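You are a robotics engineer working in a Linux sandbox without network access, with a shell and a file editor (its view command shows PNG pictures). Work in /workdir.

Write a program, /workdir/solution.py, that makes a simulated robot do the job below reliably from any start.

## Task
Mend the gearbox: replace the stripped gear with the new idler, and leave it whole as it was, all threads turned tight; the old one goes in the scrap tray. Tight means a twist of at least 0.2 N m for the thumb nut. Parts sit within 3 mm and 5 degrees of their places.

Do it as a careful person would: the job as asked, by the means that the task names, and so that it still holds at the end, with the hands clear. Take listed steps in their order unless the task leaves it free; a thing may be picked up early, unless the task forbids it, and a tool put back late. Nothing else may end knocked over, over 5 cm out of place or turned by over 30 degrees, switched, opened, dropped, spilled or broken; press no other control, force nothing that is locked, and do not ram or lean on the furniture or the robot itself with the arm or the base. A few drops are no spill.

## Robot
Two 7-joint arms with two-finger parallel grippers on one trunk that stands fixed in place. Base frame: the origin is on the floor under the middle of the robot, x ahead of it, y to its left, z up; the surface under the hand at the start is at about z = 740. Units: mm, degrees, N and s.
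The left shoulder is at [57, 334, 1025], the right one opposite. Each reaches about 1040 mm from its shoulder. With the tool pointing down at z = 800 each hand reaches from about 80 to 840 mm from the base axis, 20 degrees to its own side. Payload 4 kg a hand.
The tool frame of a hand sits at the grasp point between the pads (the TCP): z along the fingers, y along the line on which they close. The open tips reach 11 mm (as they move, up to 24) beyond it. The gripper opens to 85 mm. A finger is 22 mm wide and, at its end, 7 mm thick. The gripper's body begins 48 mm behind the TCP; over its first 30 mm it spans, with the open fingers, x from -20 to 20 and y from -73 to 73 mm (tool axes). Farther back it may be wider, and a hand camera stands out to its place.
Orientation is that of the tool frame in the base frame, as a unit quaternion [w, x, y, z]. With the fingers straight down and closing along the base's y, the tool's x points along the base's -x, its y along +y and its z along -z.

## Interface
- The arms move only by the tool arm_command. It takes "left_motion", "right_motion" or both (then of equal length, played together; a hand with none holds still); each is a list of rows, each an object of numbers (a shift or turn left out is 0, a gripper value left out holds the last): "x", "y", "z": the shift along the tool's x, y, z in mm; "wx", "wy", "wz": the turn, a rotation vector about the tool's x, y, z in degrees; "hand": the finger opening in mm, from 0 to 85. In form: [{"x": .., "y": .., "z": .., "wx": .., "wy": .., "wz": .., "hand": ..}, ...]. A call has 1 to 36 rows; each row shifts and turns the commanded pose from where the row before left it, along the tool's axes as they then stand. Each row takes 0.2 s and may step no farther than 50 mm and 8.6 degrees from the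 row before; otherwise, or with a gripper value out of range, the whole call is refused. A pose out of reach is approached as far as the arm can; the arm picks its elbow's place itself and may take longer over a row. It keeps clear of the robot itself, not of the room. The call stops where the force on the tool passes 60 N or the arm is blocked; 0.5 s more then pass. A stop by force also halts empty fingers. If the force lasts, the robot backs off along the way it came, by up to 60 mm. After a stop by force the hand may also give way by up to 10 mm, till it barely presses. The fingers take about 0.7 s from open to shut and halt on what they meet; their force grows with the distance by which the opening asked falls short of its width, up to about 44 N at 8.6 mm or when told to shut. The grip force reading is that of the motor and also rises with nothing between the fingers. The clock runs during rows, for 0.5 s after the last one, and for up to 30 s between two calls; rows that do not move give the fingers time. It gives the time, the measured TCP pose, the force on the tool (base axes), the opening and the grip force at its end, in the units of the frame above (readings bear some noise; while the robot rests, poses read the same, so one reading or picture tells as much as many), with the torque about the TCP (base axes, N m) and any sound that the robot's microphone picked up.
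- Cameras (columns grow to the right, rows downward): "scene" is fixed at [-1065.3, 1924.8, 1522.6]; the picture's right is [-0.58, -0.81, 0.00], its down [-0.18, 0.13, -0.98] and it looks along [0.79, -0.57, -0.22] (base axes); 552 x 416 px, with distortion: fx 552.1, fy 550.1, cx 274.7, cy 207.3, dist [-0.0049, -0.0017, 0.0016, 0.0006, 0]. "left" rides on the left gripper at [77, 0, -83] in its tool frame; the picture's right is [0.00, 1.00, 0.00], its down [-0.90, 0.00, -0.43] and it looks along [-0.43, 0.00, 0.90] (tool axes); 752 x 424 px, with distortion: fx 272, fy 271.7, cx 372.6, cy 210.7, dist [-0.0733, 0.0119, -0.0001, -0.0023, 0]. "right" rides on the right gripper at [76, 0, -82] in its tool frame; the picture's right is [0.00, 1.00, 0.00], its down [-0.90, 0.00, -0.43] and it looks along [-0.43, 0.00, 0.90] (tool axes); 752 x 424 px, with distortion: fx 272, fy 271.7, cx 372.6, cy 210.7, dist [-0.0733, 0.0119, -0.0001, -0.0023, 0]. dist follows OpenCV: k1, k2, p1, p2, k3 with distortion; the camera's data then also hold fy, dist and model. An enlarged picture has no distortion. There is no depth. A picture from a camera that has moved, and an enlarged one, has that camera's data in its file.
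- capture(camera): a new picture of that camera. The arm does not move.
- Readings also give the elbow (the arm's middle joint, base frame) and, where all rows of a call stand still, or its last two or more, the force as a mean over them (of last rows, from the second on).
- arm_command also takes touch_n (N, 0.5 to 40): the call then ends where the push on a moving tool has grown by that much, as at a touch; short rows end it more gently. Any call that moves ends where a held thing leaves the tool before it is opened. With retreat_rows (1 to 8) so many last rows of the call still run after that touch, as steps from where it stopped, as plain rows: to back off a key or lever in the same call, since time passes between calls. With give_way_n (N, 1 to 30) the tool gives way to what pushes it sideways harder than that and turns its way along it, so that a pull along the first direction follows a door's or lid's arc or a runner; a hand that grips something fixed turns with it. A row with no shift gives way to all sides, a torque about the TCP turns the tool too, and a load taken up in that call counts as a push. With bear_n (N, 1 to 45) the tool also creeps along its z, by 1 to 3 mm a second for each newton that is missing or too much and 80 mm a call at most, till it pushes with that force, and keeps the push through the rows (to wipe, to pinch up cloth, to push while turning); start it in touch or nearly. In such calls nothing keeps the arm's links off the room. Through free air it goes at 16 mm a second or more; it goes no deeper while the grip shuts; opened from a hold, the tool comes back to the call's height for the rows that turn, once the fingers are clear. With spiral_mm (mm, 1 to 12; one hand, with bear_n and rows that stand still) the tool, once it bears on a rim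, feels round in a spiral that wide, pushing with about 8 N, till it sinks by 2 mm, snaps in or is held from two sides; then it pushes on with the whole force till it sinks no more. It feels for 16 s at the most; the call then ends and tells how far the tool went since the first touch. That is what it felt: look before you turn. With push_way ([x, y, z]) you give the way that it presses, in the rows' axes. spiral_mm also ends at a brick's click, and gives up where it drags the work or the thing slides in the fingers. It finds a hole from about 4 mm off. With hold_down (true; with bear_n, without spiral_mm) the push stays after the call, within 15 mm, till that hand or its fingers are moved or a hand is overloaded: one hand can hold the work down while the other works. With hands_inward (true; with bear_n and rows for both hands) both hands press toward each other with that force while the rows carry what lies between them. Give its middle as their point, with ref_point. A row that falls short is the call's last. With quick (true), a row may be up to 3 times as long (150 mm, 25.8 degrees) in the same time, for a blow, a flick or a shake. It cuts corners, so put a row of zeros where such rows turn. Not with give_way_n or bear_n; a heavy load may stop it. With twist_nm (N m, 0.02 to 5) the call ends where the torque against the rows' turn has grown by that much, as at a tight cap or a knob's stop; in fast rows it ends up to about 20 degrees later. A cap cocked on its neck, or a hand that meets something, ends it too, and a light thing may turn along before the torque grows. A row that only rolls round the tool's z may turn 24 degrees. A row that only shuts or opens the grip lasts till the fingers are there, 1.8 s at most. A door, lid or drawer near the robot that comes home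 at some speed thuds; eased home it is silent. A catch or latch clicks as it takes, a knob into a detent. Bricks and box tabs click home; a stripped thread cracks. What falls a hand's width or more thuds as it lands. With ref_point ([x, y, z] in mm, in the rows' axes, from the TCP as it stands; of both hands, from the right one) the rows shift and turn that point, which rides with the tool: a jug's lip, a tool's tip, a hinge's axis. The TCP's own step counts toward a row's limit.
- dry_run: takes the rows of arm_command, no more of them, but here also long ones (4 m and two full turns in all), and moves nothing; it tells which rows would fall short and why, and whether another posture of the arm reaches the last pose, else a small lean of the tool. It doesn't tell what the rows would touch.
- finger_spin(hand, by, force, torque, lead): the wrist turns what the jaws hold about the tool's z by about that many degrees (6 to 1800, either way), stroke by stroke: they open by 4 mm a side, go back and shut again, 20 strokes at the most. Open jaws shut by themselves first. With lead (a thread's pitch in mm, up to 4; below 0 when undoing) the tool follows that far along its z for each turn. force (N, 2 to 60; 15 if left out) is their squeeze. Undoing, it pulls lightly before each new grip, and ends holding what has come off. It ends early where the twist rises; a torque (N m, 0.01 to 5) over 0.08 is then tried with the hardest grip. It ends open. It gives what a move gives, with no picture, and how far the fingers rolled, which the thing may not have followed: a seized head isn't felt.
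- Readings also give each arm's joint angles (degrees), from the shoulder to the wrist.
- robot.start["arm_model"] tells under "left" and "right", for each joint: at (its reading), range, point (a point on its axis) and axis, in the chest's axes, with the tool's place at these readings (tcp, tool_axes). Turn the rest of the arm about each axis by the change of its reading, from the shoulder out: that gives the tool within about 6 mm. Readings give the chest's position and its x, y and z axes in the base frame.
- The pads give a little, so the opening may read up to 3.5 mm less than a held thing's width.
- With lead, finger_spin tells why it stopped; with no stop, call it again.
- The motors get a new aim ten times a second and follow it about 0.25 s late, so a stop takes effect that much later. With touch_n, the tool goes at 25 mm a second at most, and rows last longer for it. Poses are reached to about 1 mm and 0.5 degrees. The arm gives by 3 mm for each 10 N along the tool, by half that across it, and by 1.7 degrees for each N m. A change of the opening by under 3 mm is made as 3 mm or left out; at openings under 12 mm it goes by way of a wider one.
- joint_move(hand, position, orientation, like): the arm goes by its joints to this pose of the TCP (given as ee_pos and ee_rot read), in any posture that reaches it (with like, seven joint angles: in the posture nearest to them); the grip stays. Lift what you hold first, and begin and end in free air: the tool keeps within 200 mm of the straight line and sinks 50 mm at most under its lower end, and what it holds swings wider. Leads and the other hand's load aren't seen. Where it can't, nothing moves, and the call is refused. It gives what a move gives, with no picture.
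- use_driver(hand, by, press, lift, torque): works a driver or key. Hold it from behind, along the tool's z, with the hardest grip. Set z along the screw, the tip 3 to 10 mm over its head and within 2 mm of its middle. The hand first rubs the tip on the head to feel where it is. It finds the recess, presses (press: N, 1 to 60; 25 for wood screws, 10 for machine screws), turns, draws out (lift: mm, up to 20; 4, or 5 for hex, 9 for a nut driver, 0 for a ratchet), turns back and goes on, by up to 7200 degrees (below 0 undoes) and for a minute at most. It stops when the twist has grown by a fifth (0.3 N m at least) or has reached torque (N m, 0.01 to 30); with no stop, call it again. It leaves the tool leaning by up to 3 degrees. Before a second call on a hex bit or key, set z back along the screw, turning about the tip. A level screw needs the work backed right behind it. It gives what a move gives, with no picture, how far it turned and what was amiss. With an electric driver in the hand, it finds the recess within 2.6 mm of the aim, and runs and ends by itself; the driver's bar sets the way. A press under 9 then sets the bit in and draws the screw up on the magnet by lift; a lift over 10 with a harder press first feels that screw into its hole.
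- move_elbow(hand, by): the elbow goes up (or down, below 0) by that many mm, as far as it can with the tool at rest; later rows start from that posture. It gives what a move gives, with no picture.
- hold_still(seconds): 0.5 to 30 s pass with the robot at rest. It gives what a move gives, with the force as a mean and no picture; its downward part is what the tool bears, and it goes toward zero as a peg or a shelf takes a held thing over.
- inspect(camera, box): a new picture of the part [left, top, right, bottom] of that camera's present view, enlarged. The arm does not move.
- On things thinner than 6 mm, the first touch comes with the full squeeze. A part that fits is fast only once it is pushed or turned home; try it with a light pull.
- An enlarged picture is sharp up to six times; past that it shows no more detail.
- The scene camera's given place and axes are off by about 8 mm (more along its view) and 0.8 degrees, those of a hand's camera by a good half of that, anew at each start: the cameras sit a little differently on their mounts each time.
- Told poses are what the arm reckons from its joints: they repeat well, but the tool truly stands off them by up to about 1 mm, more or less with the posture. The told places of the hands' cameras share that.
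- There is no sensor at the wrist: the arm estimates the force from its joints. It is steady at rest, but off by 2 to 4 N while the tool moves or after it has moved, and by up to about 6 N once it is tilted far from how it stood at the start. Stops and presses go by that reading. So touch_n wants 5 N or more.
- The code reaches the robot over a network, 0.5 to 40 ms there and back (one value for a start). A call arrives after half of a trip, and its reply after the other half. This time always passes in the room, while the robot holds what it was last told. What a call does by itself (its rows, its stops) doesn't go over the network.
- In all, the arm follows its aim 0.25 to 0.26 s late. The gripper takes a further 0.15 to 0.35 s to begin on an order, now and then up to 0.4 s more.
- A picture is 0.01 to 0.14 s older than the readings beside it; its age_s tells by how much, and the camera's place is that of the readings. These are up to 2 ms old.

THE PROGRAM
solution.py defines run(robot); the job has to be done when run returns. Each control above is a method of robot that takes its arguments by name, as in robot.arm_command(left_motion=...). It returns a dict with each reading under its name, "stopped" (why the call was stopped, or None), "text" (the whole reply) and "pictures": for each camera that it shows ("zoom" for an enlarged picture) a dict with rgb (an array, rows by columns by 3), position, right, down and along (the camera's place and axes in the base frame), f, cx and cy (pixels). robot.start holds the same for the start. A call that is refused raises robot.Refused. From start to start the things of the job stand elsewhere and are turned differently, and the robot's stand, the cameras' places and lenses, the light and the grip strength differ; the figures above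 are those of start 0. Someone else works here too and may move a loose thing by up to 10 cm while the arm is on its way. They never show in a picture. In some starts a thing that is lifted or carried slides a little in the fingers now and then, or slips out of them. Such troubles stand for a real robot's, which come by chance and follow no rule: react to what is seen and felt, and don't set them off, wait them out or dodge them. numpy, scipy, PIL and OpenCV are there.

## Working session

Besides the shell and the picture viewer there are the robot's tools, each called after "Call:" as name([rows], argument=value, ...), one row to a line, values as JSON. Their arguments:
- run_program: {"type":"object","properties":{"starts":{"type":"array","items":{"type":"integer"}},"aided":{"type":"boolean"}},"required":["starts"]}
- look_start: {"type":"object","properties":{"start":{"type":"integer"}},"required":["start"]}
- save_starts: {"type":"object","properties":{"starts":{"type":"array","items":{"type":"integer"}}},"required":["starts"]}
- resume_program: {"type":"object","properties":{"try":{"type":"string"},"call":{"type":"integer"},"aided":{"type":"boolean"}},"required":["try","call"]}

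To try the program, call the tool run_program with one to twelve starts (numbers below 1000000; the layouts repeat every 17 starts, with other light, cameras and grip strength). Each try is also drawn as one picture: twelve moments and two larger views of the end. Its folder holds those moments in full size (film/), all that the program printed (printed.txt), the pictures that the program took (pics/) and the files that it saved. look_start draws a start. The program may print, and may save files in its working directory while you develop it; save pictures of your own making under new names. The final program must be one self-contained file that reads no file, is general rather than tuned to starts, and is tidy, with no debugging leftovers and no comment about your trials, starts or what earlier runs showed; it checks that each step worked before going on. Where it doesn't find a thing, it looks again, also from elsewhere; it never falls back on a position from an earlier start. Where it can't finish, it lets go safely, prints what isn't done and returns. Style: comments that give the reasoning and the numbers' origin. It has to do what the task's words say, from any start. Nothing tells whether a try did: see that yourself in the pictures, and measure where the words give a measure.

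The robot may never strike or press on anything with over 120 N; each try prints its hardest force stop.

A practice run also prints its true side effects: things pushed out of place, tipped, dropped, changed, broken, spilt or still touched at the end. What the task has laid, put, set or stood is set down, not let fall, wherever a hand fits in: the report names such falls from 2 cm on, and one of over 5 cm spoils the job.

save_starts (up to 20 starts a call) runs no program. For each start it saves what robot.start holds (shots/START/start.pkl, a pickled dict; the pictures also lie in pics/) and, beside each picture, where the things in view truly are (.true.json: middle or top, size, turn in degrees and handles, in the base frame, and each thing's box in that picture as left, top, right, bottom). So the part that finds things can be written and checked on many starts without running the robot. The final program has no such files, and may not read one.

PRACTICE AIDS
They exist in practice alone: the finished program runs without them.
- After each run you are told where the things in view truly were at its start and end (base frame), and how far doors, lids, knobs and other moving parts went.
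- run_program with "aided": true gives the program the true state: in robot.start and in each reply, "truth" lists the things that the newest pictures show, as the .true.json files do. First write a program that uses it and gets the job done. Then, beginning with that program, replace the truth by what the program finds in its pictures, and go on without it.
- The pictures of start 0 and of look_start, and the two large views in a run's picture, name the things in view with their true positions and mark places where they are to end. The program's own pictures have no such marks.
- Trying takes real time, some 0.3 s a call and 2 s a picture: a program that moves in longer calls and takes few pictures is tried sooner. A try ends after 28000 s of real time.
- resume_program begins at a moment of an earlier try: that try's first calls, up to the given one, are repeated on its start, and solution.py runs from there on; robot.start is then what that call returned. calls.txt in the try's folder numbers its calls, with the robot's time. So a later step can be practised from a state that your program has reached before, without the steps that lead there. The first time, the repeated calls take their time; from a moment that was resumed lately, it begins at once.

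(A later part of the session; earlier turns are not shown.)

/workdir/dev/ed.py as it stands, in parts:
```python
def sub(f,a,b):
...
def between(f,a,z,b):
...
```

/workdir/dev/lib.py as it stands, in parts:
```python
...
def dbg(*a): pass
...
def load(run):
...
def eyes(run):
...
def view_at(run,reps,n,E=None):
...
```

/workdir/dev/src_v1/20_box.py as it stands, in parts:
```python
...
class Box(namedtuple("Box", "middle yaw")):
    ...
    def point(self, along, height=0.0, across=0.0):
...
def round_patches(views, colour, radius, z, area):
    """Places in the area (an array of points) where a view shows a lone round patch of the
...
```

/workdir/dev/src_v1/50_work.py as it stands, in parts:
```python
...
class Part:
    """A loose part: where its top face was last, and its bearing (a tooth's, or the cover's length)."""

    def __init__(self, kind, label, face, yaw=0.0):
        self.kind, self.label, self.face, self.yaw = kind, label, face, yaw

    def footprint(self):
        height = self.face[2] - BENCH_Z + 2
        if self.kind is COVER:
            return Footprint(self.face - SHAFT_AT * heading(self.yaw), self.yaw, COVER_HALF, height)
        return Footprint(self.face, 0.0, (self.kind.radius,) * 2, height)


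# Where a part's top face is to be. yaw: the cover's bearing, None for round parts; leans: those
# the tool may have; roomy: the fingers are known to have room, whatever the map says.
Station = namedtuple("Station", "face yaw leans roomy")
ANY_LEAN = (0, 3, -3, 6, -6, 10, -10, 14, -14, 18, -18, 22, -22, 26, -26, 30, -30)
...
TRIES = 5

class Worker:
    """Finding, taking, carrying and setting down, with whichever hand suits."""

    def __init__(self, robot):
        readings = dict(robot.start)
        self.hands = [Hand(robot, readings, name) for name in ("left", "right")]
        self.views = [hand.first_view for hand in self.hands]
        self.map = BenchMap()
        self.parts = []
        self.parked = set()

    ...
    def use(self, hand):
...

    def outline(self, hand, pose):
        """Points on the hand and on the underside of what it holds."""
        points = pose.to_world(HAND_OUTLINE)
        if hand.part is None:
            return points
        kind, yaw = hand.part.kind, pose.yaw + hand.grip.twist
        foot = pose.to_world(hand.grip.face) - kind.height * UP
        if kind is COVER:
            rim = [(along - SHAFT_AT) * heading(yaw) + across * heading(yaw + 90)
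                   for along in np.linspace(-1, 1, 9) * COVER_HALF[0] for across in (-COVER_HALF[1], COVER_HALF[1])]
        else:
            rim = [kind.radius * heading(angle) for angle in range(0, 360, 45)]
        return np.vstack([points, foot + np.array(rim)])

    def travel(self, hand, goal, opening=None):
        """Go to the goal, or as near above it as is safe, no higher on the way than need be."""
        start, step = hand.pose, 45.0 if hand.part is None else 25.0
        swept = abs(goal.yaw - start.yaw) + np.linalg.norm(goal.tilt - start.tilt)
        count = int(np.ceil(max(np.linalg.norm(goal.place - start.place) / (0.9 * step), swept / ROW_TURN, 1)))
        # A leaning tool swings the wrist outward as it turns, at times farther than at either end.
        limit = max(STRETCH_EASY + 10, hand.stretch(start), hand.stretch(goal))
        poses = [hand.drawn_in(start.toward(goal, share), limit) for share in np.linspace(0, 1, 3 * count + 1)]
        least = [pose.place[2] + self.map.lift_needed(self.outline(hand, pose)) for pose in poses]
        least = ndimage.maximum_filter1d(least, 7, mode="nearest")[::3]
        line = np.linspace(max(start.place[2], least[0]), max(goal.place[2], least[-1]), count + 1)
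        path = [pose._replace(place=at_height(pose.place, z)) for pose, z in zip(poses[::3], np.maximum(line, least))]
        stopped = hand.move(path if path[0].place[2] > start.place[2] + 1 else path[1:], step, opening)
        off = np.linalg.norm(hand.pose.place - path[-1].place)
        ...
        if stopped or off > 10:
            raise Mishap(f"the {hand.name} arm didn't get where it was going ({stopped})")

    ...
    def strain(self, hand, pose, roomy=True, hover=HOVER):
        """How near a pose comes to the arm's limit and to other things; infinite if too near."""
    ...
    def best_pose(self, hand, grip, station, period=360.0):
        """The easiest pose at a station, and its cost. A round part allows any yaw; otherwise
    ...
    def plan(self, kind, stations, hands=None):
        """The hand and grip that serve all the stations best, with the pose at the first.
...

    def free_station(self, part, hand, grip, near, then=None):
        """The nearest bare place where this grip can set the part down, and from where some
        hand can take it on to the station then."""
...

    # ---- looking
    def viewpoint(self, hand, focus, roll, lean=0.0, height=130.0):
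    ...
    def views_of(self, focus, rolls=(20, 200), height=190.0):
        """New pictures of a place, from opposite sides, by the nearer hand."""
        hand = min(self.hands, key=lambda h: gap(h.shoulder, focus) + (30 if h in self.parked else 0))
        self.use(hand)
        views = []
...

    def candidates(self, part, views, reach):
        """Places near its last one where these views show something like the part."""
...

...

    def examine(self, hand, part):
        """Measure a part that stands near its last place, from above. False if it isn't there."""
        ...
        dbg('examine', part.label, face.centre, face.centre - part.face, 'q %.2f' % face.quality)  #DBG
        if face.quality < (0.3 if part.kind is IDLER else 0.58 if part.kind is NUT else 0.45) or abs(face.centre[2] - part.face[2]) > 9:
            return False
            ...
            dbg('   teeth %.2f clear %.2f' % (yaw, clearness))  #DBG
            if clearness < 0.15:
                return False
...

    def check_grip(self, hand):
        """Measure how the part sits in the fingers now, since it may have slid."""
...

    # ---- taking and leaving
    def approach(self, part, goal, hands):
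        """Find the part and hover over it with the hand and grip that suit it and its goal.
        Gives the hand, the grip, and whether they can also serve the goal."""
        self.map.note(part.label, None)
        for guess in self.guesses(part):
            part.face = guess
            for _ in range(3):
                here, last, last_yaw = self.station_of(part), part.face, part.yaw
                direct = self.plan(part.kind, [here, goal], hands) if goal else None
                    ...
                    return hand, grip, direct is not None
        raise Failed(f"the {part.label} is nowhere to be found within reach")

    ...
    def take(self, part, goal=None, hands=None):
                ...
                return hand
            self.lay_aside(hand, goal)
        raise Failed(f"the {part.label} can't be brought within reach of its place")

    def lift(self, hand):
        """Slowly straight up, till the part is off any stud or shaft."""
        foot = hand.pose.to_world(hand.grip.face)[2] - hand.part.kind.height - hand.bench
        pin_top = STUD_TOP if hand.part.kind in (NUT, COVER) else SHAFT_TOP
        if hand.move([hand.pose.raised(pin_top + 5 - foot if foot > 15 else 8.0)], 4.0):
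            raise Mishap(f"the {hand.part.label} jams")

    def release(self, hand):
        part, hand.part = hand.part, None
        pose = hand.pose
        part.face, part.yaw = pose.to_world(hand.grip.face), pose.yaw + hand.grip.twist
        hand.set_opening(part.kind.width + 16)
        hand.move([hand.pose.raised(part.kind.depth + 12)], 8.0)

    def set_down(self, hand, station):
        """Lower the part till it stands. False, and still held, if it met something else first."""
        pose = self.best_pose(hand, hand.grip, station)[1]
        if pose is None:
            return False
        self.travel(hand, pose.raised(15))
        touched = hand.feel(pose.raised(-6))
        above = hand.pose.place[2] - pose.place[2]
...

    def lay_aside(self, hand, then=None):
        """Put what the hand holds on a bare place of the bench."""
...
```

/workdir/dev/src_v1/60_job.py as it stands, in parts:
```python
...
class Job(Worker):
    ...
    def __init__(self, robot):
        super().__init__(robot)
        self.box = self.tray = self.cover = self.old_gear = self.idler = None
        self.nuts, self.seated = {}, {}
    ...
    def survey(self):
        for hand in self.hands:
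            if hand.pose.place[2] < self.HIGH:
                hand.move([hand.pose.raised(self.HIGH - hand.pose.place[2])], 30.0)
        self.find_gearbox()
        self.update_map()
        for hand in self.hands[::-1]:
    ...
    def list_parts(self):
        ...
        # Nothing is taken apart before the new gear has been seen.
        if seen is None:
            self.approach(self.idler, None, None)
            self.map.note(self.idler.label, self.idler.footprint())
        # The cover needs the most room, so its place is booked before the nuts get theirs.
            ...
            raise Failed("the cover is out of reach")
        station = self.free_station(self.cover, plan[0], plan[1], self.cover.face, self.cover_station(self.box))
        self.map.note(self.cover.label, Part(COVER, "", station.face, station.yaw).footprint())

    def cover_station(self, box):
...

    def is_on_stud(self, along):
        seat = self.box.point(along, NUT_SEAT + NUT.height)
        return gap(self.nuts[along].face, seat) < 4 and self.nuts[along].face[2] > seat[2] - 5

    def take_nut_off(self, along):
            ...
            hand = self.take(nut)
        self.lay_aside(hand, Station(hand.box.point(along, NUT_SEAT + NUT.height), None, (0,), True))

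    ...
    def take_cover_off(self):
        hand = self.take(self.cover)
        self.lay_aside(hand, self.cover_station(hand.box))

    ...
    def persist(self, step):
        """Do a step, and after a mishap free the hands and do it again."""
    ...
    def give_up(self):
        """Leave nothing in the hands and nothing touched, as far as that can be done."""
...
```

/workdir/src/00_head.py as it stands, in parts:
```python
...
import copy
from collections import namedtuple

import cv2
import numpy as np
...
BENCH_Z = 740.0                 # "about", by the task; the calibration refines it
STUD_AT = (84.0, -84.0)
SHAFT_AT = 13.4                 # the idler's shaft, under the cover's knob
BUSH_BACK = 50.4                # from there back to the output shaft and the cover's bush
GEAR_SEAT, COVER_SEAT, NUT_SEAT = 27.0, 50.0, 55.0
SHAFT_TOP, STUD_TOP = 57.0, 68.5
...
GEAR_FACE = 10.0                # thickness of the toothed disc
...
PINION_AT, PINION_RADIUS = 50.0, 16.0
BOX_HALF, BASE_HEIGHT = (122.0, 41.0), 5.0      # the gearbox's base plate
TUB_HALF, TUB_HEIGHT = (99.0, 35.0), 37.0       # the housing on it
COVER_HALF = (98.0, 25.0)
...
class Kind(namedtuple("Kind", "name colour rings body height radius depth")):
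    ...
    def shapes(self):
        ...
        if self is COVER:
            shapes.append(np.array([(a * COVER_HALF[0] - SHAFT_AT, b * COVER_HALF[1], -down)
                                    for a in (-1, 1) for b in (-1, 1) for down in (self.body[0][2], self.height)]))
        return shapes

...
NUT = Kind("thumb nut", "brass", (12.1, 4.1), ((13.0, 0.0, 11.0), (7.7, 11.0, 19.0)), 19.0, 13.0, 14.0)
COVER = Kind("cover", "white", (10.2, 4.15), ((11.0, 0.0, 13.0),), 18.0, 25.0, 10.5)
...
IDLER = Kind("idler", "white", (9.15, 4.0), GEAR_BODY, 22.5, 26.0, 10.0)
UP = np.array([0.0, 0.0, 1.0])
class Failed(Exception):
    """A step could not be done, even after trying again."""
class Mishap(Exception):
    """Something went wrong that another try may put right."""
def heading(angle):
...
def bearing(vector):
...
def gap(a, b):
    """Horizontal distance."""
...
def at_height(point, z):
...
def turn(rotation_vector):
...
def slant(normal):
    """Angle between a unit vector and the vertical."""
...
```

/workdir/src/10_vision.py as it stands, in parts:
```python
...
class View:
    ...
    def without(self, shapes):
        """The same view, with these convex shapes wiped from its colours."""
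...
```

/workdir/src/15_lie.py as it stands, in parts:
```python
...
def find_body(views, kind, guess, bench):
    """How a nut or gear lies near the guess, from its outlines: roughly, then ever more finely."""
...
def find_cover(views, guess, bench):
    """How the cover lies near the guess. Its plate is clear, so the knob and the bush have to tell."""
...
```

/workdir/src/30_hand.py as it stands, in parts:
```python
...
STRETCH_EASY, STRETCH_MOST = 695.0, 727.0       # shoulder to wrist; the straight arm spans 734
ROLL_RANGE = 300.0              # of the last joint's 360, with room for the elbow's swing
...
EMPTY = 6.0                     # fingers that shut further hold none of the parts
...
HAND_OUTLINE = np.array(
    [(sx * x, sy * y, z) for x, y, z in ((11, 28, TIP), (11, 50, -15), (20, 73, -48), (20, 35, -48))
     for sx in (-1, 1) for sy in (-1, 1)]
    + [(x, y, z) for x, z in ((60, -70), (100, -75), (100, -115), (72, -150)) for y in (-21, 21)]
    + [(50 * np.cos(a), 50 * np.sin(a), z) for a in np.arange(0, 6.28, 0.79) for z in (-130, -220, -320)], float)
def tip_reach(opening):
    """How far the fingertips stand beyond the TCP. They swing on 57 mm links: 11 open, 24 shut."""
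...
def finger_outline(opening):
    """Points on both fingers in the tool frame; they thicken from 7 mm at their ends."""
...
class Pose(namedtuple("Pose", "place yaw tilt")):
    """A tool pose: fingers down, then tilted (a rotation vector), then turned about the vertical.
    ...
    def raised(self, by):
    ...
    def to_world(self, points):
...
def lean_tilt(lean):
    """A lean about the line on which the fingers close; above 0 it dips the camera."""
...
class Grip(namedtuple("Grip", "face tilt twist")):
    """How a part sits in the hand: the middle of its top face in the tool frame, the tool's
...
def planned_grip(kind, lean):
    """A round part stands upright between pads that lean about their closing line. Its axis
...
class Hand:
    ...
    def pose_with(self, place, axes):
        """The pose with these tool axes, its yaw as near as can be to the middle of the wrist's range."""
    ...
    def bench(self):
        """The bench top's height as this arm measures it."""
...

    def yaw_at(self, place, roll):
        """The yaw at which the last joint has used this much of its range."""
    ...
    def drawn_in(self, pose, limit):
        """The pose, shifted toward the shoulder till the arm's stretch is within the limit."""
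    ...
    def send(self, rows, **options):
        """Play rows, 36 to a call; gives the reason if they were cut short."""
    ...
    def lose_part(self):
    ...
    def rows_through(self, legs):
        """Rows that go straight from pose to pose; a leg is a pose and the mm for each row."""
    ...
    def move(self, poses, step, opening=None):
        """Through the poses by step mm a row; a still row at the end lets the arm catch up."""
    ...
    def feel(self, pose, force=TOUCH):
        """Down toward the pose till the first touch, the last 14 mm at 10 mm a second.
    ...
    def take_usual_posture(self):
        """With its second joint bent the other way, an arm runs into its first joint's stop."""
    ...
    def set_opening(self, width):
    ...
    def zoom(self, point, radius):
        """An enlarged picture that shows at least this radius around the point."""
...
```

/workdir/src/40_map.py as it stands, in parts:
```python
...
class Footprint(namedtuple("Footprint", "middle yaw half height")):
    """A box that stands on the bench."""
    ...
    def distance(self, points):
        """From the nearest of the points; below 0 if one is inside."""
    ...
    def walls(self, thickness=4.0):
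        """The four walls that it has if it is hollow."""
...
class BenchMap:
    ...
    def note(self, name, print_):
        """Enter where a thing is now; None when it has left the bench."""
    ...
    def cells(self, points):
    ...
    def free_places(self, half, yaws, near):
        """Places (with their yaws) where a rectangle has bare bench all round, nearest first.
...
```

```bash
cd /workdir && cat > /tmp/e.py <<'E'
exec(open('/workdir/dev/ed.py').read())
sub('00_head.py','''            shapes.append(np.array([(a * COVER_HALF[0] - SHAFT_AT, b * COVER_HALF[1], -down)
                                    for a in (-1, 1) for b in (-1, 1) for down in (self.body[0][2], self.height)]))''',
'''            shapes.append(np.array([(a * COVER_HALF[0] - SHAFT_AT, b * COVER_HALF[1], -down)
                                    for a in np.linspace(-1, 1, 9) for b in (-1, 1)
                                    for down in (self.body[0][2], self.height)]))''')
s=open('/workdir/src/50_work.py').read()
def cut(a,z):
    global s
    i=s.index(a); j=s.index(z,i) if z else len(s); out=s[i:j]; s=s[:i]+s[j:]; return out
look=cut('    def examine(self','    def check_grip')
cut('    def candidates(self','    def check_grip')
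take=cut('    def approach(self','    def lift(self')
open('/workdir/src/50_work.py','w').write(s)
sub('50_work.py','''    """A loose part: where its top face was last, and its bearing (a tooth's, or the cover's length)."""

    def __init__(self, kind, label, face, yaw=0.0):
        self.kind, self.label, self.face, self.yaw = kind, label, face, yaw
''','''    """A loose part: where its top face was last, and its bearing (a tooth's, or the cover's length).
    Once astray, it may lie anywhere and any way up."""

    def __init__(self, kind, label, face, yaw=0.0):
        self.kind, self.label, self.face, self.yaw = kind, label, face, yaw
        self.astray = False

    def shapes(self):
        return Lie(self.face, turn(self.yaw * UP), 1.0).shapes(self.kind)
''')
sub('50_work.py','''# Where a part's top face is to be. yaw: the cover's bearing, None for round parts; leans: those
# the tool may have; roomy: the fingers are known to have room, whatever the map says.''',
'''# Where a part's top face is to be. yaw: its bearing, None if any will do; leans: those the tool
# may have; roomy: the fingers are known to have room, whatever the map says.''')
sub('50_work.py','''class Worker:
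    """Finding, taking, carrying and setting down, with whichever hand suits."""
''','''class Mover:
    """Moving the hands about the bench, and carrying and setting down what they hold."""
''')
sub('50_work.py','''        self.parts = []
        self.parked''','''        self.parked''')
between('50_work.py','    def outline(self','    def travel(self','''    def nearer_hand(self, place):
        return min(self.hands, key=lambda hand: gap(hand.shoulder, place) + (30 if hand in self.parked else 0))

    def outline(self, hand, pose):
        """Points on the hand and on what it holds."""
        return pose.to_world(HAND_OUTLINE if hand.part is None else np.vstack([HAND_OUTLINE, hand.load()]))

''')
sub('30_hand.py','''    def yaw_at(self, place, roll):''','''    def load(self):
        """Points on the held part, in the tool frame."""
        return self.grip.face + np.vstack(self.part.kind.shapes()) @ Pose(None, -self.grip.twist, self.grip.tilt).axes

    def yaw_at(self, place, roll):''')
sub('50_work.py','45.0 if hand.part is None else 25.0','45.0 if hand.part is None else 18.0')
between('50_work.py','    def free_station(self','    # ---- looking','''    def free_station(self, part, hand, grip, near, suits=None, yaws=None):
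        """The nearest bare place that suits, where this grip can set the part down.
        yaws: the bearings allowed there, each with the detour in mm that it is worth avoiding."""
        half, offset = (part.kind.radius + 20,) * 2, 0.0
        if part.kind is COVER:
            half, offset = (COVER_HALF[0] + 10, COVER_HALF[1] + 14), SHAFT_AT
            yaws = [(abs(by), hand.box.yaw + by) for by in (0, 30, -30, 60, -60, 90, -90)]
        # The robot's side is preferred: the part stays in reach there even if someone moves it.
        tried = []
        for middle, yaw in self.map.free_places(half, yaws or [(0, 0.0)], near - 40 * heading(bearing(near))):
            if any(yaw == other_yaw and gap(middle, other) < 20 for other, other_yaw in tried):
                continue
            tried.append((middle, yaw))
            face = at_height(middle, hand.bench + part.kind.height) + offset * heading(yaw)
            station = Station(face, yaw if yaws else None, ANY_LEAN, False)
            if (self.best_pose(hand, grip, station)[0] < (4 if len(tried) < 150 else np.inf)
                    and (suits is None or suits(station))):
                return station
            if len(tried) > 600:
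                break
        raise Failed(f"there is no free place for the {part.label}")

    def leads_to(self, kind, goal):
        """The test whether some hand can take a part from a station on to the goal."""
        return lambda station: self.plan(kind, [station, goal]) is not None

''')
sub('50_work.py','''        hand = min(self.hands, key=lambda h: gap(h.shoulder, focus) + (30 if h in self.parked else 0))
''','''        hand = self.nearer_hand(focus)
''')
sub('50_work.py','    # ---- taking and leaving\n','    # ---- lifting and leaving\n')
between('50_work.py','    def lift(self','    def set_down(','''    def lift(self, hand):
        """Slowly straight up, till the part is off any stud or shaft. None weighs over 1 N, so
        a pull of 30 N means that it is caught."""
        part, pose = hand.part, hand.pose
        foot = pose.to_world(hand.load())[:, 2].min() - hand.bench
        pin_top = STUD_TOP if part.kind in (NUT, COVER) else SHAFT_TOP
        goal = pose.raised(max(8.0, pin_top + 5 - foot) if foot > 15 else 8.0)
        if hand.send(hand.rows_through([(goal, 4.0)]) + [{}], touch_n=30.0):
            self.release(hand)
            part.astray = True
            raise Mishap(f"the {part.label} jams")

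    def release(self, hand):
        part, hand.part = hand.part, None
        pose = hand.pose
        part.face, part.yaw = pose.to_world(hand.grip.face), pose.yaw + hand.grip.twist
        hand.set_opening(min(hand.opening + 16, 85))
        hand.move([hand.pose.raised(part.kind.depth + 12)], 8.0)

''')
sub('50_work.py','touched = hand.feel(pose.raised(-6))','touched = hand.feel(pose.raised(-10))')
between('50_work.py','    def lay_aside(self',None,'''    def lay_aside(self, hand, near=None, suits=None, yaws=None):
        """Put what the hand holds on a bare place of the bench."""
        part = hand.part
        self.map.note(part.label, None)
        for _ in range(TRIES):
            station = self.free_station(part, hand, hand.grip, hand.pose.place if near is None else near, suits, yaws)
            if self.set_down(hand, station):
                self.map.note(part.label, part.footprint())
                return
            self.map.note(f"something at {station.face.round()}", Footprint(station.face, 0.0, (30.0, 30.0), 30.0))
            if not part.astray:
                self.check_grip(hand)
        raise Failed(f"the {part.label} couldn't be set down")

    def lay_aside_for(self, hand, goal):
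        """Lay the part aside within easy reach of where it is to go later."""
        self.lay_aside(hand, goal.face, self.leads_to(hand.part.kind, goal))


''')
open('/workdir/src/55_rescue.py','w').write('''# ---------------------------------------------------------------------------- fetching
LEAN_RANGE = (-58.0, 37.0)      # beyond these the gripper or the camera comes too near the bench

# A way to hold a fallen part: the tool's axes, the index of the cylinder between the pads, the
# tool's lean when the part is set down again, and the part's slant then (None: as it comes).
Way = namedtuple("Way", "axes handle lean slant")


def ways_to_hold(kind, lie):
    """Across a cylinder, the pads hold the part square, and leaning the tool over turns it: from
    upside down onto its side, and from there upright. Where there is no room for that, a round
    part is pinched from any side, just to fetch it out."""
    widest = int(np.argmax([radius for radius, _, _ in kind.body]))
    frame = turn(bearing(lie.axis) * UP) @ turn([0.0, slant(lie.axis), 0.0])
    for spin in range(0, 360, 15):
        for lean in range(-180, 180, 10):
            axes = frame @ Pose(None, spin, lean_tilt(lean)).axes
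            if slant(-axes[:, 2]) < -LEAN_RANGE[0] and abs(axes[2, 1]) < 0.6:
                for tip, handle in [(0, 0)] if kind is COVER else {(0, 0), (0, widest), (90, widest), (180, widest)}:
                    if LEAN_RANGE[0] < lean - np.sign(lean) * tip < LEAN_RANGE[1]:
                        yield Way(axes, handle, lean - np.sign(lean) * tip, tip)
        for lean in () if kind is COVER else (0, 20, -20):
            yield Way(Pose(None, spin, lean_tilt(lean)).axes, widest, lean, None)


def place_in_pads(kind, lie, way):
    """Where the tool has to be, how wide the part is there, and how much of it the pads cover
    (in mm). The part goes as deep as it can while the fingertips clear what it rests on, both
    now and when it is set down."""
    _, top, foot = kind.body[way.handle]
    middle, axis = lie.face - lie.axis * (top + foot) / 2, lie.axis @ way.axes
    shapes = [(shape - middle) @ way.axes for shape in lie.shapes(kind)]
    body = np.vstack(shapes)
    across = (body if way.slant is None else shapes[way.handle])[:, 1]
    width = float(np.ptp(across))
    tips, end = finger_outline(width)[:12], tip_reach(width)
    limits = [(-axes[2], body) for axes in (way.axes, Pose(None, 0.0, lean_tilt(way.lean)).axes)]
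    if way.handle == 0 and kind is not NUT:
        limits.append((-axis, shapes[0]))       # the disc or plate beneath the hub
    at = np.array([0.0, -(across.max() + across.min()) / 2, end - 8.0])
    for down, points in limits:
        in_pad = down * [1, 0, 1]
        at += max(0.0, (tips @ down).max() + 1.5 - ((at + points) @ down).max()) * in_pad / (in_pad @ in_pad)
    line = at + np.outer(np.linspace(-0.5, 0.5, 21) * (foot - top), axis)
    covered = np.mean((np.abs(line[:, 0]) < 10.5) & (line[:, 2] < end - 0.5)) * (foot - top)
    return middle - way.axes @ at, width, float(covered)


def resting_grip(kind, lie, way, pose):
    """The grip as if the part were upright when the tool leans as it will for setting it down.
    The bearing of a part on its side is that of its top."""
    rest = Pose(None, 0.0, lean_tilt(way.lean))
    down, body = -rest.axes[2], (np.vstack(lie.shapes(kind)) - pose.place) @ pose.axes
    middle = (lie.face - lie.axis * kind.height / 2 - pose.place) @ pose.axes
    mark = (lie.frame[:, 0] if kind is COVER else lie.axis) @ pose.axes
    return Grip(middle + down * (((body - middle) @ down).max() - kind.height), rest.tilt, bearing(rest.axes @ mark))


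class Worker(Mover):
    """Finding and taking parts, also those that have been moved or have fallen."""

    def __init__(self, robot):
        super().__init__(robot)
        self.box = self.tray = None
        self.parts = []

    # ---- searching
    def without_others(self, part, views):
        """The views without the things that might be mistaken for the part."""
        pinion = [self.box.point(PINION_AT, height) + PINION_RADIUS * heading(angle)
                  for height in (GEAR_SEAT, GEAR_SEAT + GEAR_FACE) for angle in range(0, 360, 30)]
        shapes = [np.array(pinion)] + [shape for other in self.parts if other is not part and not other.astray
                                       for shape in other.shapes()[:len(other.kind.body)]]
        return [view.without(shapes) for view in views]

    def guesses(self, part):
        """Places where the part may be: first around its last one, then all over the bench."""
        last, kind = part.face, part.kind
        looks = [("brass", 6), ("white", 10)] if kind is COVER else [(kind.colour, kind.radius - 1), (kind.colour, 10)]
        for focus, height, reach in ((last, 190.0, 220.0), (self.box.middle, 300.0, 600.0)):
            views = self.without_others(part, self.views_of(focus, height=height))
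            x, y = np.mgrid[-reach:reach:2.5, -reach:reach:2.5]
            area, found = last + np.dstack([x, y, 0 * x]), []
            for rank, (colour, radius) in enumerate(looks if views else []):
                for place, score in round_patches(views, colour, radius, BENCH_Z + 20.0, area):
                    cell = self.map.cells(place)
                    if self.map.top[cell]:
                        found.append((gap(place, last) / 500 + 0.2 * rank + self.map.paper[cell] - score, place))
            found.sort(key=lambda entry: entry[0])
            dbg('candidates', part.label, [(round(float(-s), 2), p[:2].round()) for s, p in found[:5]])  #DBG
            given = []
            for _, place in found:
                if len(given) < 3 and all(gap(place, other) > 30 for other in given):
                    given.append(place)
                    yield place

    def study(self, part, guess):
        """How the part lies near the guess, from three sides; None if it isn't there."""
        hand, kind, views = self.nearer_hand(guess), part.kind, []
        self.use(hand)
        yaws = [hand.yaw_at(guess, roll) for roll in (20, 150, 280)]
        for yaw in yaws if abs(yaws[0] - hand.pose.yaw) < abs(yaws[-1] - hand.pose.yaw) else yaws[::-1]:
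            # High enough for a cover that lies askew on the studs.
            pose = Pose(at_height(guess, BENCH_Z + 115) - 15 * heading(yaw), yaw, np.zeros(3))
            self.travel(hand, hand.drawn_in(pose, STRETCH_EASY + 15), 85.0)
            views.append(hand.zoom(at_height(guess, BENCH_Z + 25), 110.0 if kind is COVER else 55.0 + kind.radius))
        self.views += views
        if kind is COVER:
            lie = find_cover(views, guess, hand.bench)
        else:
            lie = find_body(self.without_others(part, views), kind, guess, hand.bench)
        dbg_lie(self, hand, part, guess, views, lie)  #DBG
        return lie if lie.quality > 0.3 else None

    def search(self, part, guess):
        for place in chain([] if guess is None else [guess], self.guesses(part)):
            lie = self.study(part, place)
            if lie is not None:
                return lie
        raise Failed(f"the {part.label} is nowhere to be found")

    # ---- righting
    def solids(self, part):
        """Boxes for the known things round a part, finer than the map."""
        def on_box(along, half, height):
            return Footprint(self.box.point(along), self.box.yaw, half, height)

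        solids = [on_box(0, BOX_HALF, BASE_HEIGHT), *on_box(0, TUB_HALF, TUB_HEIGHT).walls(),
                  on_box(0, (65, 28), TUB_HEIGHT), on_box(SHAFT_AT - BUSH_BACK, (10, 10), SHAFT_TOP),
                  on_box(SHAFT_AT, (3, 3), SHAFT_TOP), *(on_box(along, (6, 6), STUD_TOP) for along in STUD_AT)]
        for other in self.parts:
            for shape in other.shapes() if other is not part else ():
                half = np.ptp(shape @ turn(other.yaw * UP), axis=0)[:2] / 2
                solids.append(Footprint(shape.mean(0), other.yaw, half, shape[:, 2].max() - BENCH_Z))
        return solids + (self.tray.walls() if self.tray else [])

    def best_hold(self, part, lie, tried):
        """The way, hand, pose and opening that bring the part nearest to upright and have room."""
        def doubt(way):
            # A quarter turn that is left to do weighs more the longer it has gone on.
            quarters = (way.slant if way.slant is not None else slant(lie.axis) + 60) / 90
            failed = sum(np.trace(way.axes.T @ axes) > 2.85 for axes, missed in tried if missed)
            return (10 + 2 * len(tried)) * quarters + 12 * failed + (slant(-way.axes[:, 2]) + abs(way.lean)) / 30

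        solids, best = self.solids(part), (np.inf, None)
        for cost, way in sorted(((doubt(way), way) for way in ways_to_hold(part.kind, lie)), key=lambda e: e[0]):
            if cost > best[0]:
                break
            place, width, covered = place_in_pads(part.kind, lie, way)
            if covered < 3.5 or (place + HAND_OUTLINE[8:] @ way.axes.T)[:, 2].min() < BENCH_Z + 12:
                continue
            for play in (12.0, 5.0):
                fingers = place + finger_outline(width + play) @ way.axes.T
                room = np.array([solid.distance(fingers) for solid in solids])
                crowding = np.maximum(3 - room, 0).sum() + 25 * np.any(room < -1) + (12 - play) / 3
                for hand in self.hands:
                    pose = hand.pose_with(place, way.axes)
                    if abs(pose.yaw - hand.yaw_at(place, ROLL_RANGE / 2)) < ROLL_RANGE / 2:
                        total = (cost + crowding + 0.8 * max(0.0, 8 - covered) + self.strain(hand, pose)
                                 + (hand in self.parked))
                        if total < best[0]:
                            best = (total, (way, hand, pose, width + play))
        if best[1] is None:
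            raise Failed(f"the {part.label} lies where no hand can take it")
        dbg('hold', 'cost %.1f' % best[0], best[1][1].name, 'handle', best[1][0].handle, 'to', best[1][0].slant, 'lean', best[1][0].lean, 'from yaw %.0f' % best[1][2].yaw, best[1][2].tilt, 'open %.1f' % best[1][3], 'covered %.1f' % place_in_pads(part.kind, lie, best[1][0])[2])  #DBG
        return best[1]

    def can_be_righted(self, station):
        """Some hand has room to take a part that lies here on its side from beyond its top."""
        place = at_height(station.face, BENCH_Z + 30)
        return any(self.strain(hand, Pose(place, yaw, lean_tilt(lean))) < 5 for hand in self.hands
                   for lean, facing in ((35, 180), (-55, 0)) for yaw in hand.yaws(place, 360.0, station.yaw + facing))

    def rescue(self, part, lie, tried):
        """Take the fallen part and set it down in the open, nearer to upright if that can be done."""
        body = np.vstack(lie.shapes(part.kind))
        middle, half = (body.max(0) + body.min(0)) / 2, np.ptp(body, axis=0)[:2] / 2
        heap = Footprint(middle, 0.0, half, body[:, 2].max() - BENCH_Z)
        self.map.survey(self.views, {**self.map.things, part.label: heap})
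        self.map.note(part.label, None)
        way, hand, pose, opening = self.best_hold(part, lie, tried)
        self.map.note(part.label, heap)
        self.use(hand)
        before = pose._replace(place=pose.place - 18 * pose.axes[:, 2])
        self.travel(hand, before.raised(15), opening)
        touched = hand.feel(before) or hand.feel(pose)
        arrived = np.linalg.norm(hand.pose.place - pose.place) < 3.5
        if arrived:
            hand.set_opening(0)
        dbg('rescue', part.label, 'touched', touched, hand.pose.place - pose.place, 'w', hand.opening)  #DBG
        tried.append((way.axes, not arrived or hand.opening < EMPTY))
        if tried[-1][1]:
            hand.set_opening(opening)
            hand.move([before, before.raised(15)] if arrived else [hand.pose.raised(30)], 8.0)
            return
        hand.part, hand.grip = part, resting_grip(part.kind, lie, way, hand.pose)
        self.lift(hand)
        if 45 < (slant(lie.axis) if way.slant is None else way.slant) < 135:
            homeward = bearing(hand.shoulder - pose.place)
            self.lay_aside(hand, None, self.can_be_righted, [(abs(by) / 3, homeward + by) for by in range(-180, 180, 30)])
        else:
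            self.lay_aside(hand)
        part.astray = way.slant != 0

    def recover(self, part, seat=None, insist=False):
        """Find a part that is astray and see that it stands upright, on the bench or over the seat.
        With insist it is set down anew even if it seems to stand well."""
        guess, tried = None, []
        while part.astray:
            if len(tried) > 10:
                raise Failed(f"the {part.label} couldn't be stood upright")
            lie = self.search(part, guess)
            part.face, part.yaw = lie.face, bearing(lie.frame[:, 0])
            standing = at_height(lie.face, self.hands[0].bench + part.kind.height)
            if slant(lie.axis) < 15 and seat is not None and gap(lie.face, seat) < 4 and abs(lie.face[2] - seat[2]) < 10:
                part.face, part.astray = at_height(seat, lie.face[2]), False
            elif slant(lie.axis) < 15 and abs(lie.face[2] - standing[2]) < 2.5 and not (insist and not tried):
                part.face, part.astray = standing, False
            else:
                self.rescue(part, lie, tried)
                guess = part.face

    # ---- taking
''' + look + take.rstrip() + '\n\n\n')
sub('00_head.py','from collections import namedtuple\n','from collections import namedtuple\nfrom itertools import chain\n')
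between('55_rescue.py','''        self.map.note(part.label, None)
        for guess in self.guesses(part):''','''            for _ in range(3):
                here''','''        for attempt in range(4):
            self.recover(part, insist=attempt > 1)
            self.map.note(part.label, None)
''')
sub('55_rescue.py','''        raise Failed(f"the {part.label} is nowhere to be found within reach")''','''            part.astray = True
        raise Failed(f"the {part.label} can't be got at")''')
sub('55_rescue.py','self.lay_aside(hand, goal)','self.lay_aside_for(hand, goal)')
sub('55_rescue.py','''        if face.quality < (0.3 if part.kind is IDLER else 0.58 if part.kind is NUT else 0.45) or abs(face.centre[2] - part.face[2]) > 9:''',
'''        # The bore alone gives up to 0.5. That is all an upturned nut shows, and often all that the
        # idler does, white on white; but there the teeth vouch for it.
        if face.quality < (0.58 if part.kind in (NUT, COVER) else 0.3) or abs(face.centre[2] - part.face[2]) > 9:''')
sub('55_rescue.py','if clearness < 0.15:','if clearness < 0.4:')
# ---------------- job
sub('60_job.py','self.box = self.tray = self.cover =','self.cover =')
sub('60_job.py','''            if hand.pose.place[2] < self.HIGH:
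                hand.move([hand.pose.raised(self.HIGH - hand.pose.place[2])], 30.0)
''','''            if hand.pose.place[2] < self.HIGH:
                hand.move([hand.pose.raised(self.HIGH - hand.pose.place[2])], 30.0)
            hand.take_usual_posture()
''')
sub('60_job.py','self.cover.face, self.cover_station(self.box))','self.cover.face,\n                                    self.leads_to(COVER, self.cover_station(self.box)))')
sub('60_job.py','self.lay_aside(hand, Station(hand.box','self.lay_aside_for(hand, Station(hand.box')
sub('60_job.py','self.lay_aside(hand, self.cover_station(hand.box))','self.lay_aside_for(hand, self.cover_station(hand.box))')
sub('60_job.py','''    def is_on_stud(self, along):
        seat = self.box.point(along, NUT_SEAT + NUT.height)
''','''    def is_on_stud(self, along):
        seat = self.box.point(along, NUT_SEAT + NUT.height)
        self.recover(self.nuts[along], seat)
''')
sub('60_job.py','''        if seen is None:
''','''        if seen is None:
            self.idler.astray = True
''')
E
python3 /tmp/e.py && cat >> dev/debug_tail.py <<'E'
_LIES = []
def dbg_lie(job, hand, part, guess, views, lie):
    middle = lie.face - lie.axis * part.kind.height / 2
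    truth = hand.robot.replies[-1][2].get('truth') or []
    name = {'cover': 'gearbox cover'}.get(part.kind.name, part.kind.name)
    if part.kind is COVER: middle = middle - SHAFT_AT * lie.frame[:, 0]
    near = sorted((t for t in truth if t['name'] == name), key=lambda t: gap(t['centre'], middle))[:1]
    t = near[0] if near else None
    dbg('LIE', len(_LIES), part.label, middle.round(1), 'slant %.0f az %.0f q %.2f' % (slant(lie.axis), bearing(lie.axis), lie.quality), ('| err %s tilt %s' % ((middle - t['centre']).round(0), t['tilt'])) if t else '')
    wipe = [np.array(s) for o in job.parts if o is not part and not o.astray for s in o.shapes()[:len(o.kind.body)]]
    _LIES.append(dict(kind=part.kind.name, guess=guess, pics=[dict(v.picture, rgb=cv2.imencode('.png', v.rgb)[1]) for v in views], err=hand.eye.error, tint=hand.eye.bench_tint, bench=hand.bench, box=tuple(job.box), wipe=wipe, truth=t, lie=tuple(lie)))
    pickle.dump(_LIES, open('lies.pkl', 'wb'))
E
cat > dev/drop_nut.py <<'E'


def drop(job, hand, rng, ends):
    """Test only: let go of the part somewhere along a carry."""
    a, b = ends
    share = rng.uniform(0, 1.1)
    spot = a + share * (b - a) + np.r_[rng.uniform(-15, 15, 2), 0]
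    way = heading(bearing(b - a) + rng.choice([0, 180]))
    pose = hand.grip.pose(at_height(spot, hand.bench + hand.part.kind.height + rng.uniform(35, 80)), hand.pose.yaw)
    job.travel(hand, pose._replace(place=pose.place - 25 * way))
    now = hand.pose
    rows = hand.rows_through([(now._replace(place=now.place + 50 * way + 3 * UP), 13.0)])
    rows[0]['hand'] = hand.opening + 5
    part, hand.part = hand.part, None
    hand.send(rows + [{}] * 6)
    hand.part = part
    dbg('DROPPED at', hand.pose.place)
    try: hand.lose_part()
    except Mishap: pass

def _run(robot):
    job = Job(robot)
    rng = np.random.default_rng(int(abs(robot.start['left_ee_pos'][0]) * 1000 + robot.start['right_ee_pos'][2] * 10))
    job.persist(job.survey)
    along = STUD_AT[rng.integers(2)]
    job.persist(lambda: job.take_nut_off(along))
    nut = job.nuts[along]
    ends = (job.box.point(along), at_height(nut.face, job.box.middle[2]))
    for k in range(5):
        def step():
            hand = job.take(nut)
            dbg('RECOVERED', k)
            print('ok', k, end='; ')
            if k < 4: drop(job, hand, rng, ends)
            else: job.lay_aside(hand)
        try: job.persist(step)
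        except Failed as f:
            print('FAILED', f); dbg('FAILED', f); job.give_up(); return
E
python3 dev/build.py dev/drop_nut.py && cat > /tmp/v.py <<'E'
exec(open('/workdir/dev/lib.py').read())
# check load(): compare with direct construction
g=planned_grip(COVER,14)._replace(twist=70.0); pose=g.pose(np.array([600,0,800.]),33.0)
pts=pose.to_world(g.face+np.vstack(COVER.shapes())@Pose(None,-g.twist,g.tilt).axes)
ref=np.vstack(Lie(np.array([600,0,800.]),turn(103*UP),1).shapes(COVER))
print('load err',np.abs(pts-ref).max())
for run,ns,guess in (('013_start5',(106,108,110,116),(613,-176)),('013_start1',(185,187,189),(575,173)),('014_start20',(178,180,182),(628,150))):
    s,r=load(run); E=eyes(run); views=[view_at(run,r,n,E) for n in ns]
    t=time.time(); lie=find_body(views,NUT,np.array([*guess,760.]),740.)
    print(run,lie.face-lie.axis*9.5,slant(lie.axis),bearing(lie.axis),lie.quality,time.time()-t)
    t=time.time(); W=list(ways_to_hold(NUT,lie)); print(len(W),time.time()-t)
run='014_start21'; s,r=load(run); E=eyes(run); views=[view_at(run,r,n,E) for n in (122,124,118)]
t=time.time(); lie=find_cover(views,np.array([609,-44,760.]),740.); print(lie.face,slant(lie.axis),bearing(lie.frame[:,0]),lie.quality,time.time()-t)
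E
python3 /tmp/v.py
```

```text
2049 lines
load err 1.1368683772161603e-13
013_start5 [ 609.  -176.5  754. ] 86.00000000000001 -7.016709298534876e-15 0.7091298699378967 1.399763822555542
184 0.01776599884033203
013_start1 [575.  174.5 749.5] 172.00000000000003 89.99999999999999 0.8432875871658325 1.1058399677276611
354 0.019591093063354492
014_start20 [630.5 151.  751.5] 66.11401447112631 -151.5072128889953 0.8750593066215515 1.143852949142456
188 0.019277334213256836
[608.2    7.34 765.08] 3.4699584877474954 89.90930587249953 1.0 8.122607469558716
```

Call:
run_program(starts=[18,19,20,21,22,25], aided=true)

```text
start 18: the program ran to its end; ended at 291 s after 123 calls; force stops 0; side effects: none; picture: runs/017_start18/film.png
truly, at the start (base frame, mm): output gear middle [630.0, -72.0, 778.0], turned -90.0 degrees; idler middle [724.0, 111.0, 751.0], turned -145.0 degrees; gearbox cover middle [630.0, -35.0, 799.0], turned -90.0 degrees; thumb nut middle [630.0, 49.0, 805.0], turned -90.0 degrees; thumb nut middle [630.0, -119.0, 805.0], turned -90.0 degrees; stripped gear middle [630.0, -21.0, 778.0], turned -83.0 degrees; steer scrap top [640.0, -255.0, 744.0], turned -90.0 degrees; drive shoe middle [570.0, 335.0, 759.0], turned -90.0 degrees; sampler barrel middle [655.0, 305.0, 780.0], turned -90.0 degrees; scrap tray middle [640.0, -255.0, 752.0], turned -90.0 degrees
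truly, at the end (base frame, mm): output gear middle [630.0, -72.0, 778.0], turned -90.0 degrees; idler middle [724.0, 111.0, 751.0], turned -145.0 degrees; gearbox cover middle [630.0, -35.0, 799.0], turned -90.0 degrees; thumb nut middle [630.0, 49.0, 805.0], turned -90.0 degrees; thumb nut middle [588.0, 163.0, 753.0], turned 97.0 degrees; stripped gear middle [630.0, -21.0, 778.0], turned -83.0 degrees; steer scrap top [640.0, -255.0, 744.0], turned -90.0 degrees; sampler barrel middle [655.0, 305.0, 780.0], turned -90.0 degrees; drive shoe middle [570.0, 335.0, 759.0], turned -90.0 degrees; leaflet middle [921.0, -68.0, 873.0], turned -85.0 degrees; scrap tray middle [640.0, -255.0, 752.0], turned -90.0 degrees
ok 0; Trying again: the left arm didn't get where it was going (None).
Trying again: the left arm didn't get where it was going (None).
Trying again: the left arm didn't get where it was going (None).
Trying again: the left arm didn't get where it was going (None).
Trying again: the left arm didn't get where it was going (None).
FAILED it went wrong too often
While clearing up: the left arm didn't get where it was going (None).
time 291.1 calls 123 cpu 14

start 19: the program ran to its end; ended at 248 s after 123 calls; force stops 0; side effects: none; picture: runs/017_start19/film.png
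truly, at the start (base frame, mm): output gear middle [630.0, 28.0, 778.0], turned -90.0 degrees; idler middle [545.0, 8.0, 751.0], turned -57.0 degrees; gearbox cover middle [630.0, 65.0, 799.0], turned -90.0 degrees; thumb nut middle [630.0, 149.0, 805.0], turned -90.0 degrees; thumb nut middle [630.0, -19.0, 805.0], turned -90.0 degrees; stripped gear middle [630.0, 78.0, 778.0], turned -83.0 degrees; steer scrap top [640.0, -155.0, 744.0], turned -90.0 degrees; leaflet middle [796.0, 142.0, 873.0], turned -87.0 degrees; sampler barrel middle [655.0, 405.0, 780.0], turned -90.0 degrees; drive shoe middle [570.0, 435.0, 759.0], turned -90.0 degrees; scrap tray middle [640.0, -155.0, 752.0], turned -90.0 degrees
truly, at the end (base frame, mm): output gear middle [630.0, 28.0, 778.0], turned -90.0 degrees; idler middle [545.0, 8.0, 751.0], turned -57.0 degrees; gearbox cover middle [630.0, 65.0, 799.0], turned -90.0 degrees; thumb nut middle [630.0, 149.0, 805.0], turned -90.0 degrees; thumb nut middle [616.0, -93.0, 749.0], turned -134.0 degrees; stripped gear middle [630.0, 78.0, 778.0], turned -83.0 degrees; steer scrap top [641.0, -163.0, 744.0], turned -87.0 degrees; scrap tray middle [641.0, -163.0, 752.0], turned -87.0 degrees; leaflet middle [796.0, 142.0, 873.0], turned -87.0 degrees; drive shoe middle [570.0, 435.0, 759.0], turned -90.0 degrees
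ok 0; Trying again: the right arm didn't get where it was going (None).
Trying again: the right arm didn't get where it was going (None).
Trying again: the right arm didn't get where it was going (None).
Trying again: the right arm didn't get where it was going (None).
Trying again: the right arm didn't get where it was going (None).
FAILED it went wrong too often
While clearing up: the right arm didn't get where it was going (None).
time 248.4 calls 123 cpu 12

start 20: the program ran to its end; ended at 404 s after 174 calls; force stops 0; side effects: steer nut a on the floor; picture: runs/017_start20/film.png
truly, at the start (base frame, mm): output gear middle [680.0, 28.0, 778.0], turned -90.0 degrees; idler middle [584.0, 131.0, 751.0], turned -134.0 degrees; gearbox cover middle [680.0, 65.0, 799.0], turned -90.0 degrees; thumb nut middle [680.0, 149.0, 805.0], turned -90.0 degrees; thumb nut middle [680.0, -19.0, 805.0], turned -90.0 degrees; stripped gear middle [680.0, 78.0, 778.0], turned -83.0 degrees; steer scrap top [690.0, -155.0, 744.0], turned -90.0 degrees; scrap tray middle [690.0, -155.0, 752.0], turned -90.0 degrees; drive shoe middle [620.0, 435.0, 759.0], turned -90.0 degrees
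truly, at the end (base frame, mm): output gear middle [680.0, 28.0, 778.0], turned -90.0 degrees; idler middle [584.0, 131.0, 751.0], turned -134.0 degrees; gearbox cover middle [680.0, 65.0, 799.0], turned -90.0 degrees; thumb nut middle [-503.0, 34.0, 9.0], turned 133.0 degrees; thumb nut middle [680.0, -19.0, 805.0], turned -90.0 degrees; stripped gear middle [680.0, 78.0, 778.0], turned -83.0 degrees; steer scrap top [690.0, -155.0, 744.0], turned -90.0 degrees; sampler barrel middle [705.0, 405.0, 780.0], turned -90.0 degrees; drive shoe middle [620.0, 435.0, 759.0], turned -90.0 degrees; leaflet middle [906.0, 87.0, 873.0], turned -97.0 degrees; leaflet middle [969.0, 595.0, 873.0], turned -90.0 degrees
ok 0; ok 1; Trying again: the thumb nut slipped out of the fingers.
Trying again: the thumb nut slipped out of the fingers.
Trying again: the left arm didn't get where it was going (None).
Trying again: the left arm didn't get where it was going (None).
Trying again: the left arm didn't get where it was going (None).
FAILED it went wrong too often
While clearing up: the left arm didn't get where it was going (None).
time 403.5 calls 174 cpu 18

start 21: the program ran to its end; ended at 304 s after 136 calls; force stops 0; side effects: none; picture: runs/017_start21/film.png
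truly, at the start (base frame, mm): output gear middle [680.0, 28.0, 778.0], turned -90.0 degrees; idler middle [598.0, 110.0, 751.0], turned 61.0 degrees; gearbox cover middle [680.0, 65.0, 799.0], turned -90.0 degrees; thumb nut middle [680.0, 149.0, 805.0], turned -90.0 degrees; thumb nut middle [680.0, -19.0, 805.0], turned -90.0 degrees; stripped gear middle [680.0, 78.0, 778.0], turned -83.0 degrees; steer scrap top [690.0, -155.0, 744.0], turned -90.0 degrees; scrap tray middle [690.0, -155.0, 752.0], turned -90.0 degrees
truly, at the end (base frame, mm): output gear middle [680.0, 28.0, 778.0], turned -90.0 degrees; idler middle [598.0, 110.0, 751.0], turned 61.0 degrees; gearbox cover middle [680.0, 65.0, 799.0], turned -90.0 degrees; thumb nut middle [629.0, 281.0, 751.0], turned -88.0 degrees; thumb nut middle [680.0, -19.0, 805.0], turned -90.0 degrees; stripped gear middle [680.0, 78.0, 778.0], turned -83.0 degrees; steer scrap top [690.0, -155.0, 744.0], turned -90.0 degrees; sampler barrel middle [705.0, 405.0, 780.0], turned -90.0 degrees; drive shoe middle [620.0, 435.0, 759.0], turned -90.0 degrees; leaflet middle [926.0, 81.0, 873.0], turned -74.0 degrees
ok 0; Trying again: the thumb nut slipped out of the fingers.
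Trying again: the thumb nut slipped out of the fingers.
Trying again: the left arm didn't get where it was going (None).
Trying again: the left arm didn't get where it was going (None).
Trying again: the left arm didn't get where it was going (None).
FAILED it went wrong too often
While clearing up: the left arm didn't get where it was going (None).
time 304.5 calls 136 cpu 15

start 22: the program ran to its end; ended at 242 s after 104 calls; force stops 0; side effects: none; picture: runs/017_start22/film.png
truly, at the start (base frame, mm): output gear middle [630.0, -72.0, 778.0], turned -90.0 degrees; idler middle [725.0, -50.0, 751.0], turned 11.0 degrees; gearbox cover middle [630.0, -35.0, 799.0], turned -90.0 degrees; thumb nut middle [630.0, 49.0, 805.0], turned -90.0 degrees; thumb nut middle [630.0, -119.0, 805.0], turned -90.0 degrees; stripped gear middle [630.0, -22.0, 778.0], turned -83.0 degrees; steer scrap top [640.0, -255.0, 744.0], turned -90.0 degrees; drive shoe middle [570.0, 335.0, 759.0], turned -90.0 degrees; sampler barrel middle [655.0, 305.0, 780.0], turned -90.0 degrees; scrap tray middle [640.0, -255.0, 752.0], turned -90.0 degrees
truly, at the end (base frame, mm): output gear middle [630.0, -72.0, 778.0], turned -90.0 degrees; idler middle [725.0, -50.0, 751.0], turned 11.0 degrees; gearbox cover middle [630.0, -35.0, 799.0], turned -90.0 degrees; thumb nut middle [588.0, 161.0, 753.0], turned -81.0 degrees; thumb nut middle [630.0, -119.0, 805.0], turned -90.0 degrees; stripped gear middle [630.0, -22.0, 778.0], turned -83.0 degrees; steer scrap top [640.0, -255.0, 744.0], turned -90.0 degrees; sampler barrel middle [655.0, 305.0, 780.0], turned -90.0 degrees; drive shoe middle [570.0, 335.0, 759.0], turned -90.0 degrees; leaflet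 middle [956.0, -9.0, 873.0], turned -78.0 degrees; scrap tray middle [640.0, -255.0, 752.0], turned -90.0 degrees
ok 0; Trying again: the left arm didn't get where it was going (None).
Trying again: the left arm didn't get where it was going (None).
Trying again: the left arm didn't get where it was going (None).
Trying again: the left arm didn't get where it was going (None).
Trying again: the left arm didn't get where it was going (None).
FAILED it went wrong too often
While clearing up: the left arm didn't get where it was going (None).
time 242.4 calls 104 cpu 12

start 25: the program ran to its end; ended at 507 s after 228 calls; force stops 0; side effects: none; picture: runs/017_start25/film.png
truly, at the start (base frame, mm): output gear middle [578.0, 70.0, 778.0], turned 180.0 degrees; idler middle [837.0, 10.0, 751.0], turned 63.0 degrees; gearbox cover middle [615.0, 70.0, 799.0], turned 180.0 degrees; thumb nut middle [699.0, 70.0, 805.0], turned -180.0 degrees; thumb nut middle [531.0, 70.0, 805.0], turned -180.0 degrees; stripped gear middle [629.0, 70.0, 778.0], turned -173.0 degrees; steer scrap top [611.0, -28.0, 744.0], turned -167.0 degrees; leaflet middle [624.0, -260.0, 873.0], turned 178.0 degrees; scrap tray middle [611.0, -28.0, 752.0], turned -167.0 degrees
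truly, at the end (base frame, mm): output gear middle [578.0, 70.0, 778.0], turned 180.0 degrees; idler middle [837.0, 10.0, 751.0], turned 63.0 degrees; gearbox cover middle [615.0, 70.0, 799.0], turned 180.0 degrees; thumb nut middle [699.0, 70.0, 805.0], turned -180.0 degrees; thumb nut middle [399.0, -4.0, 751.0], turned -80.0 degrees; scrap tray middle [611.0, -28.0, 752.0], turned -167.0 degrees; leaflet middle [624.0, -260.0, 873.0], turned 178.0 degrees
ok 0; ok 1; Trying again: the thumb nut slipped out of the fingers.
ok 1; Trying again: the thumb nut slipped out of the fingers.
Trying again: the thumb nut slipped out of the fingers.
ok 1; Trying again: the left arm didn't get where it was going (None).
Trying again: the left arm didn't get where it was going (None).
Trying again: the left arm didn't get where it was going (None).
Trying again: the left arm didn't get where it was going (None).
Trying again: the left arm didn't get where it was going (None).
FAILED it went wrong too often
While clearing up: the left arm didn't get where it was going (None).
time 507.1 calls 228 cpu 22
```

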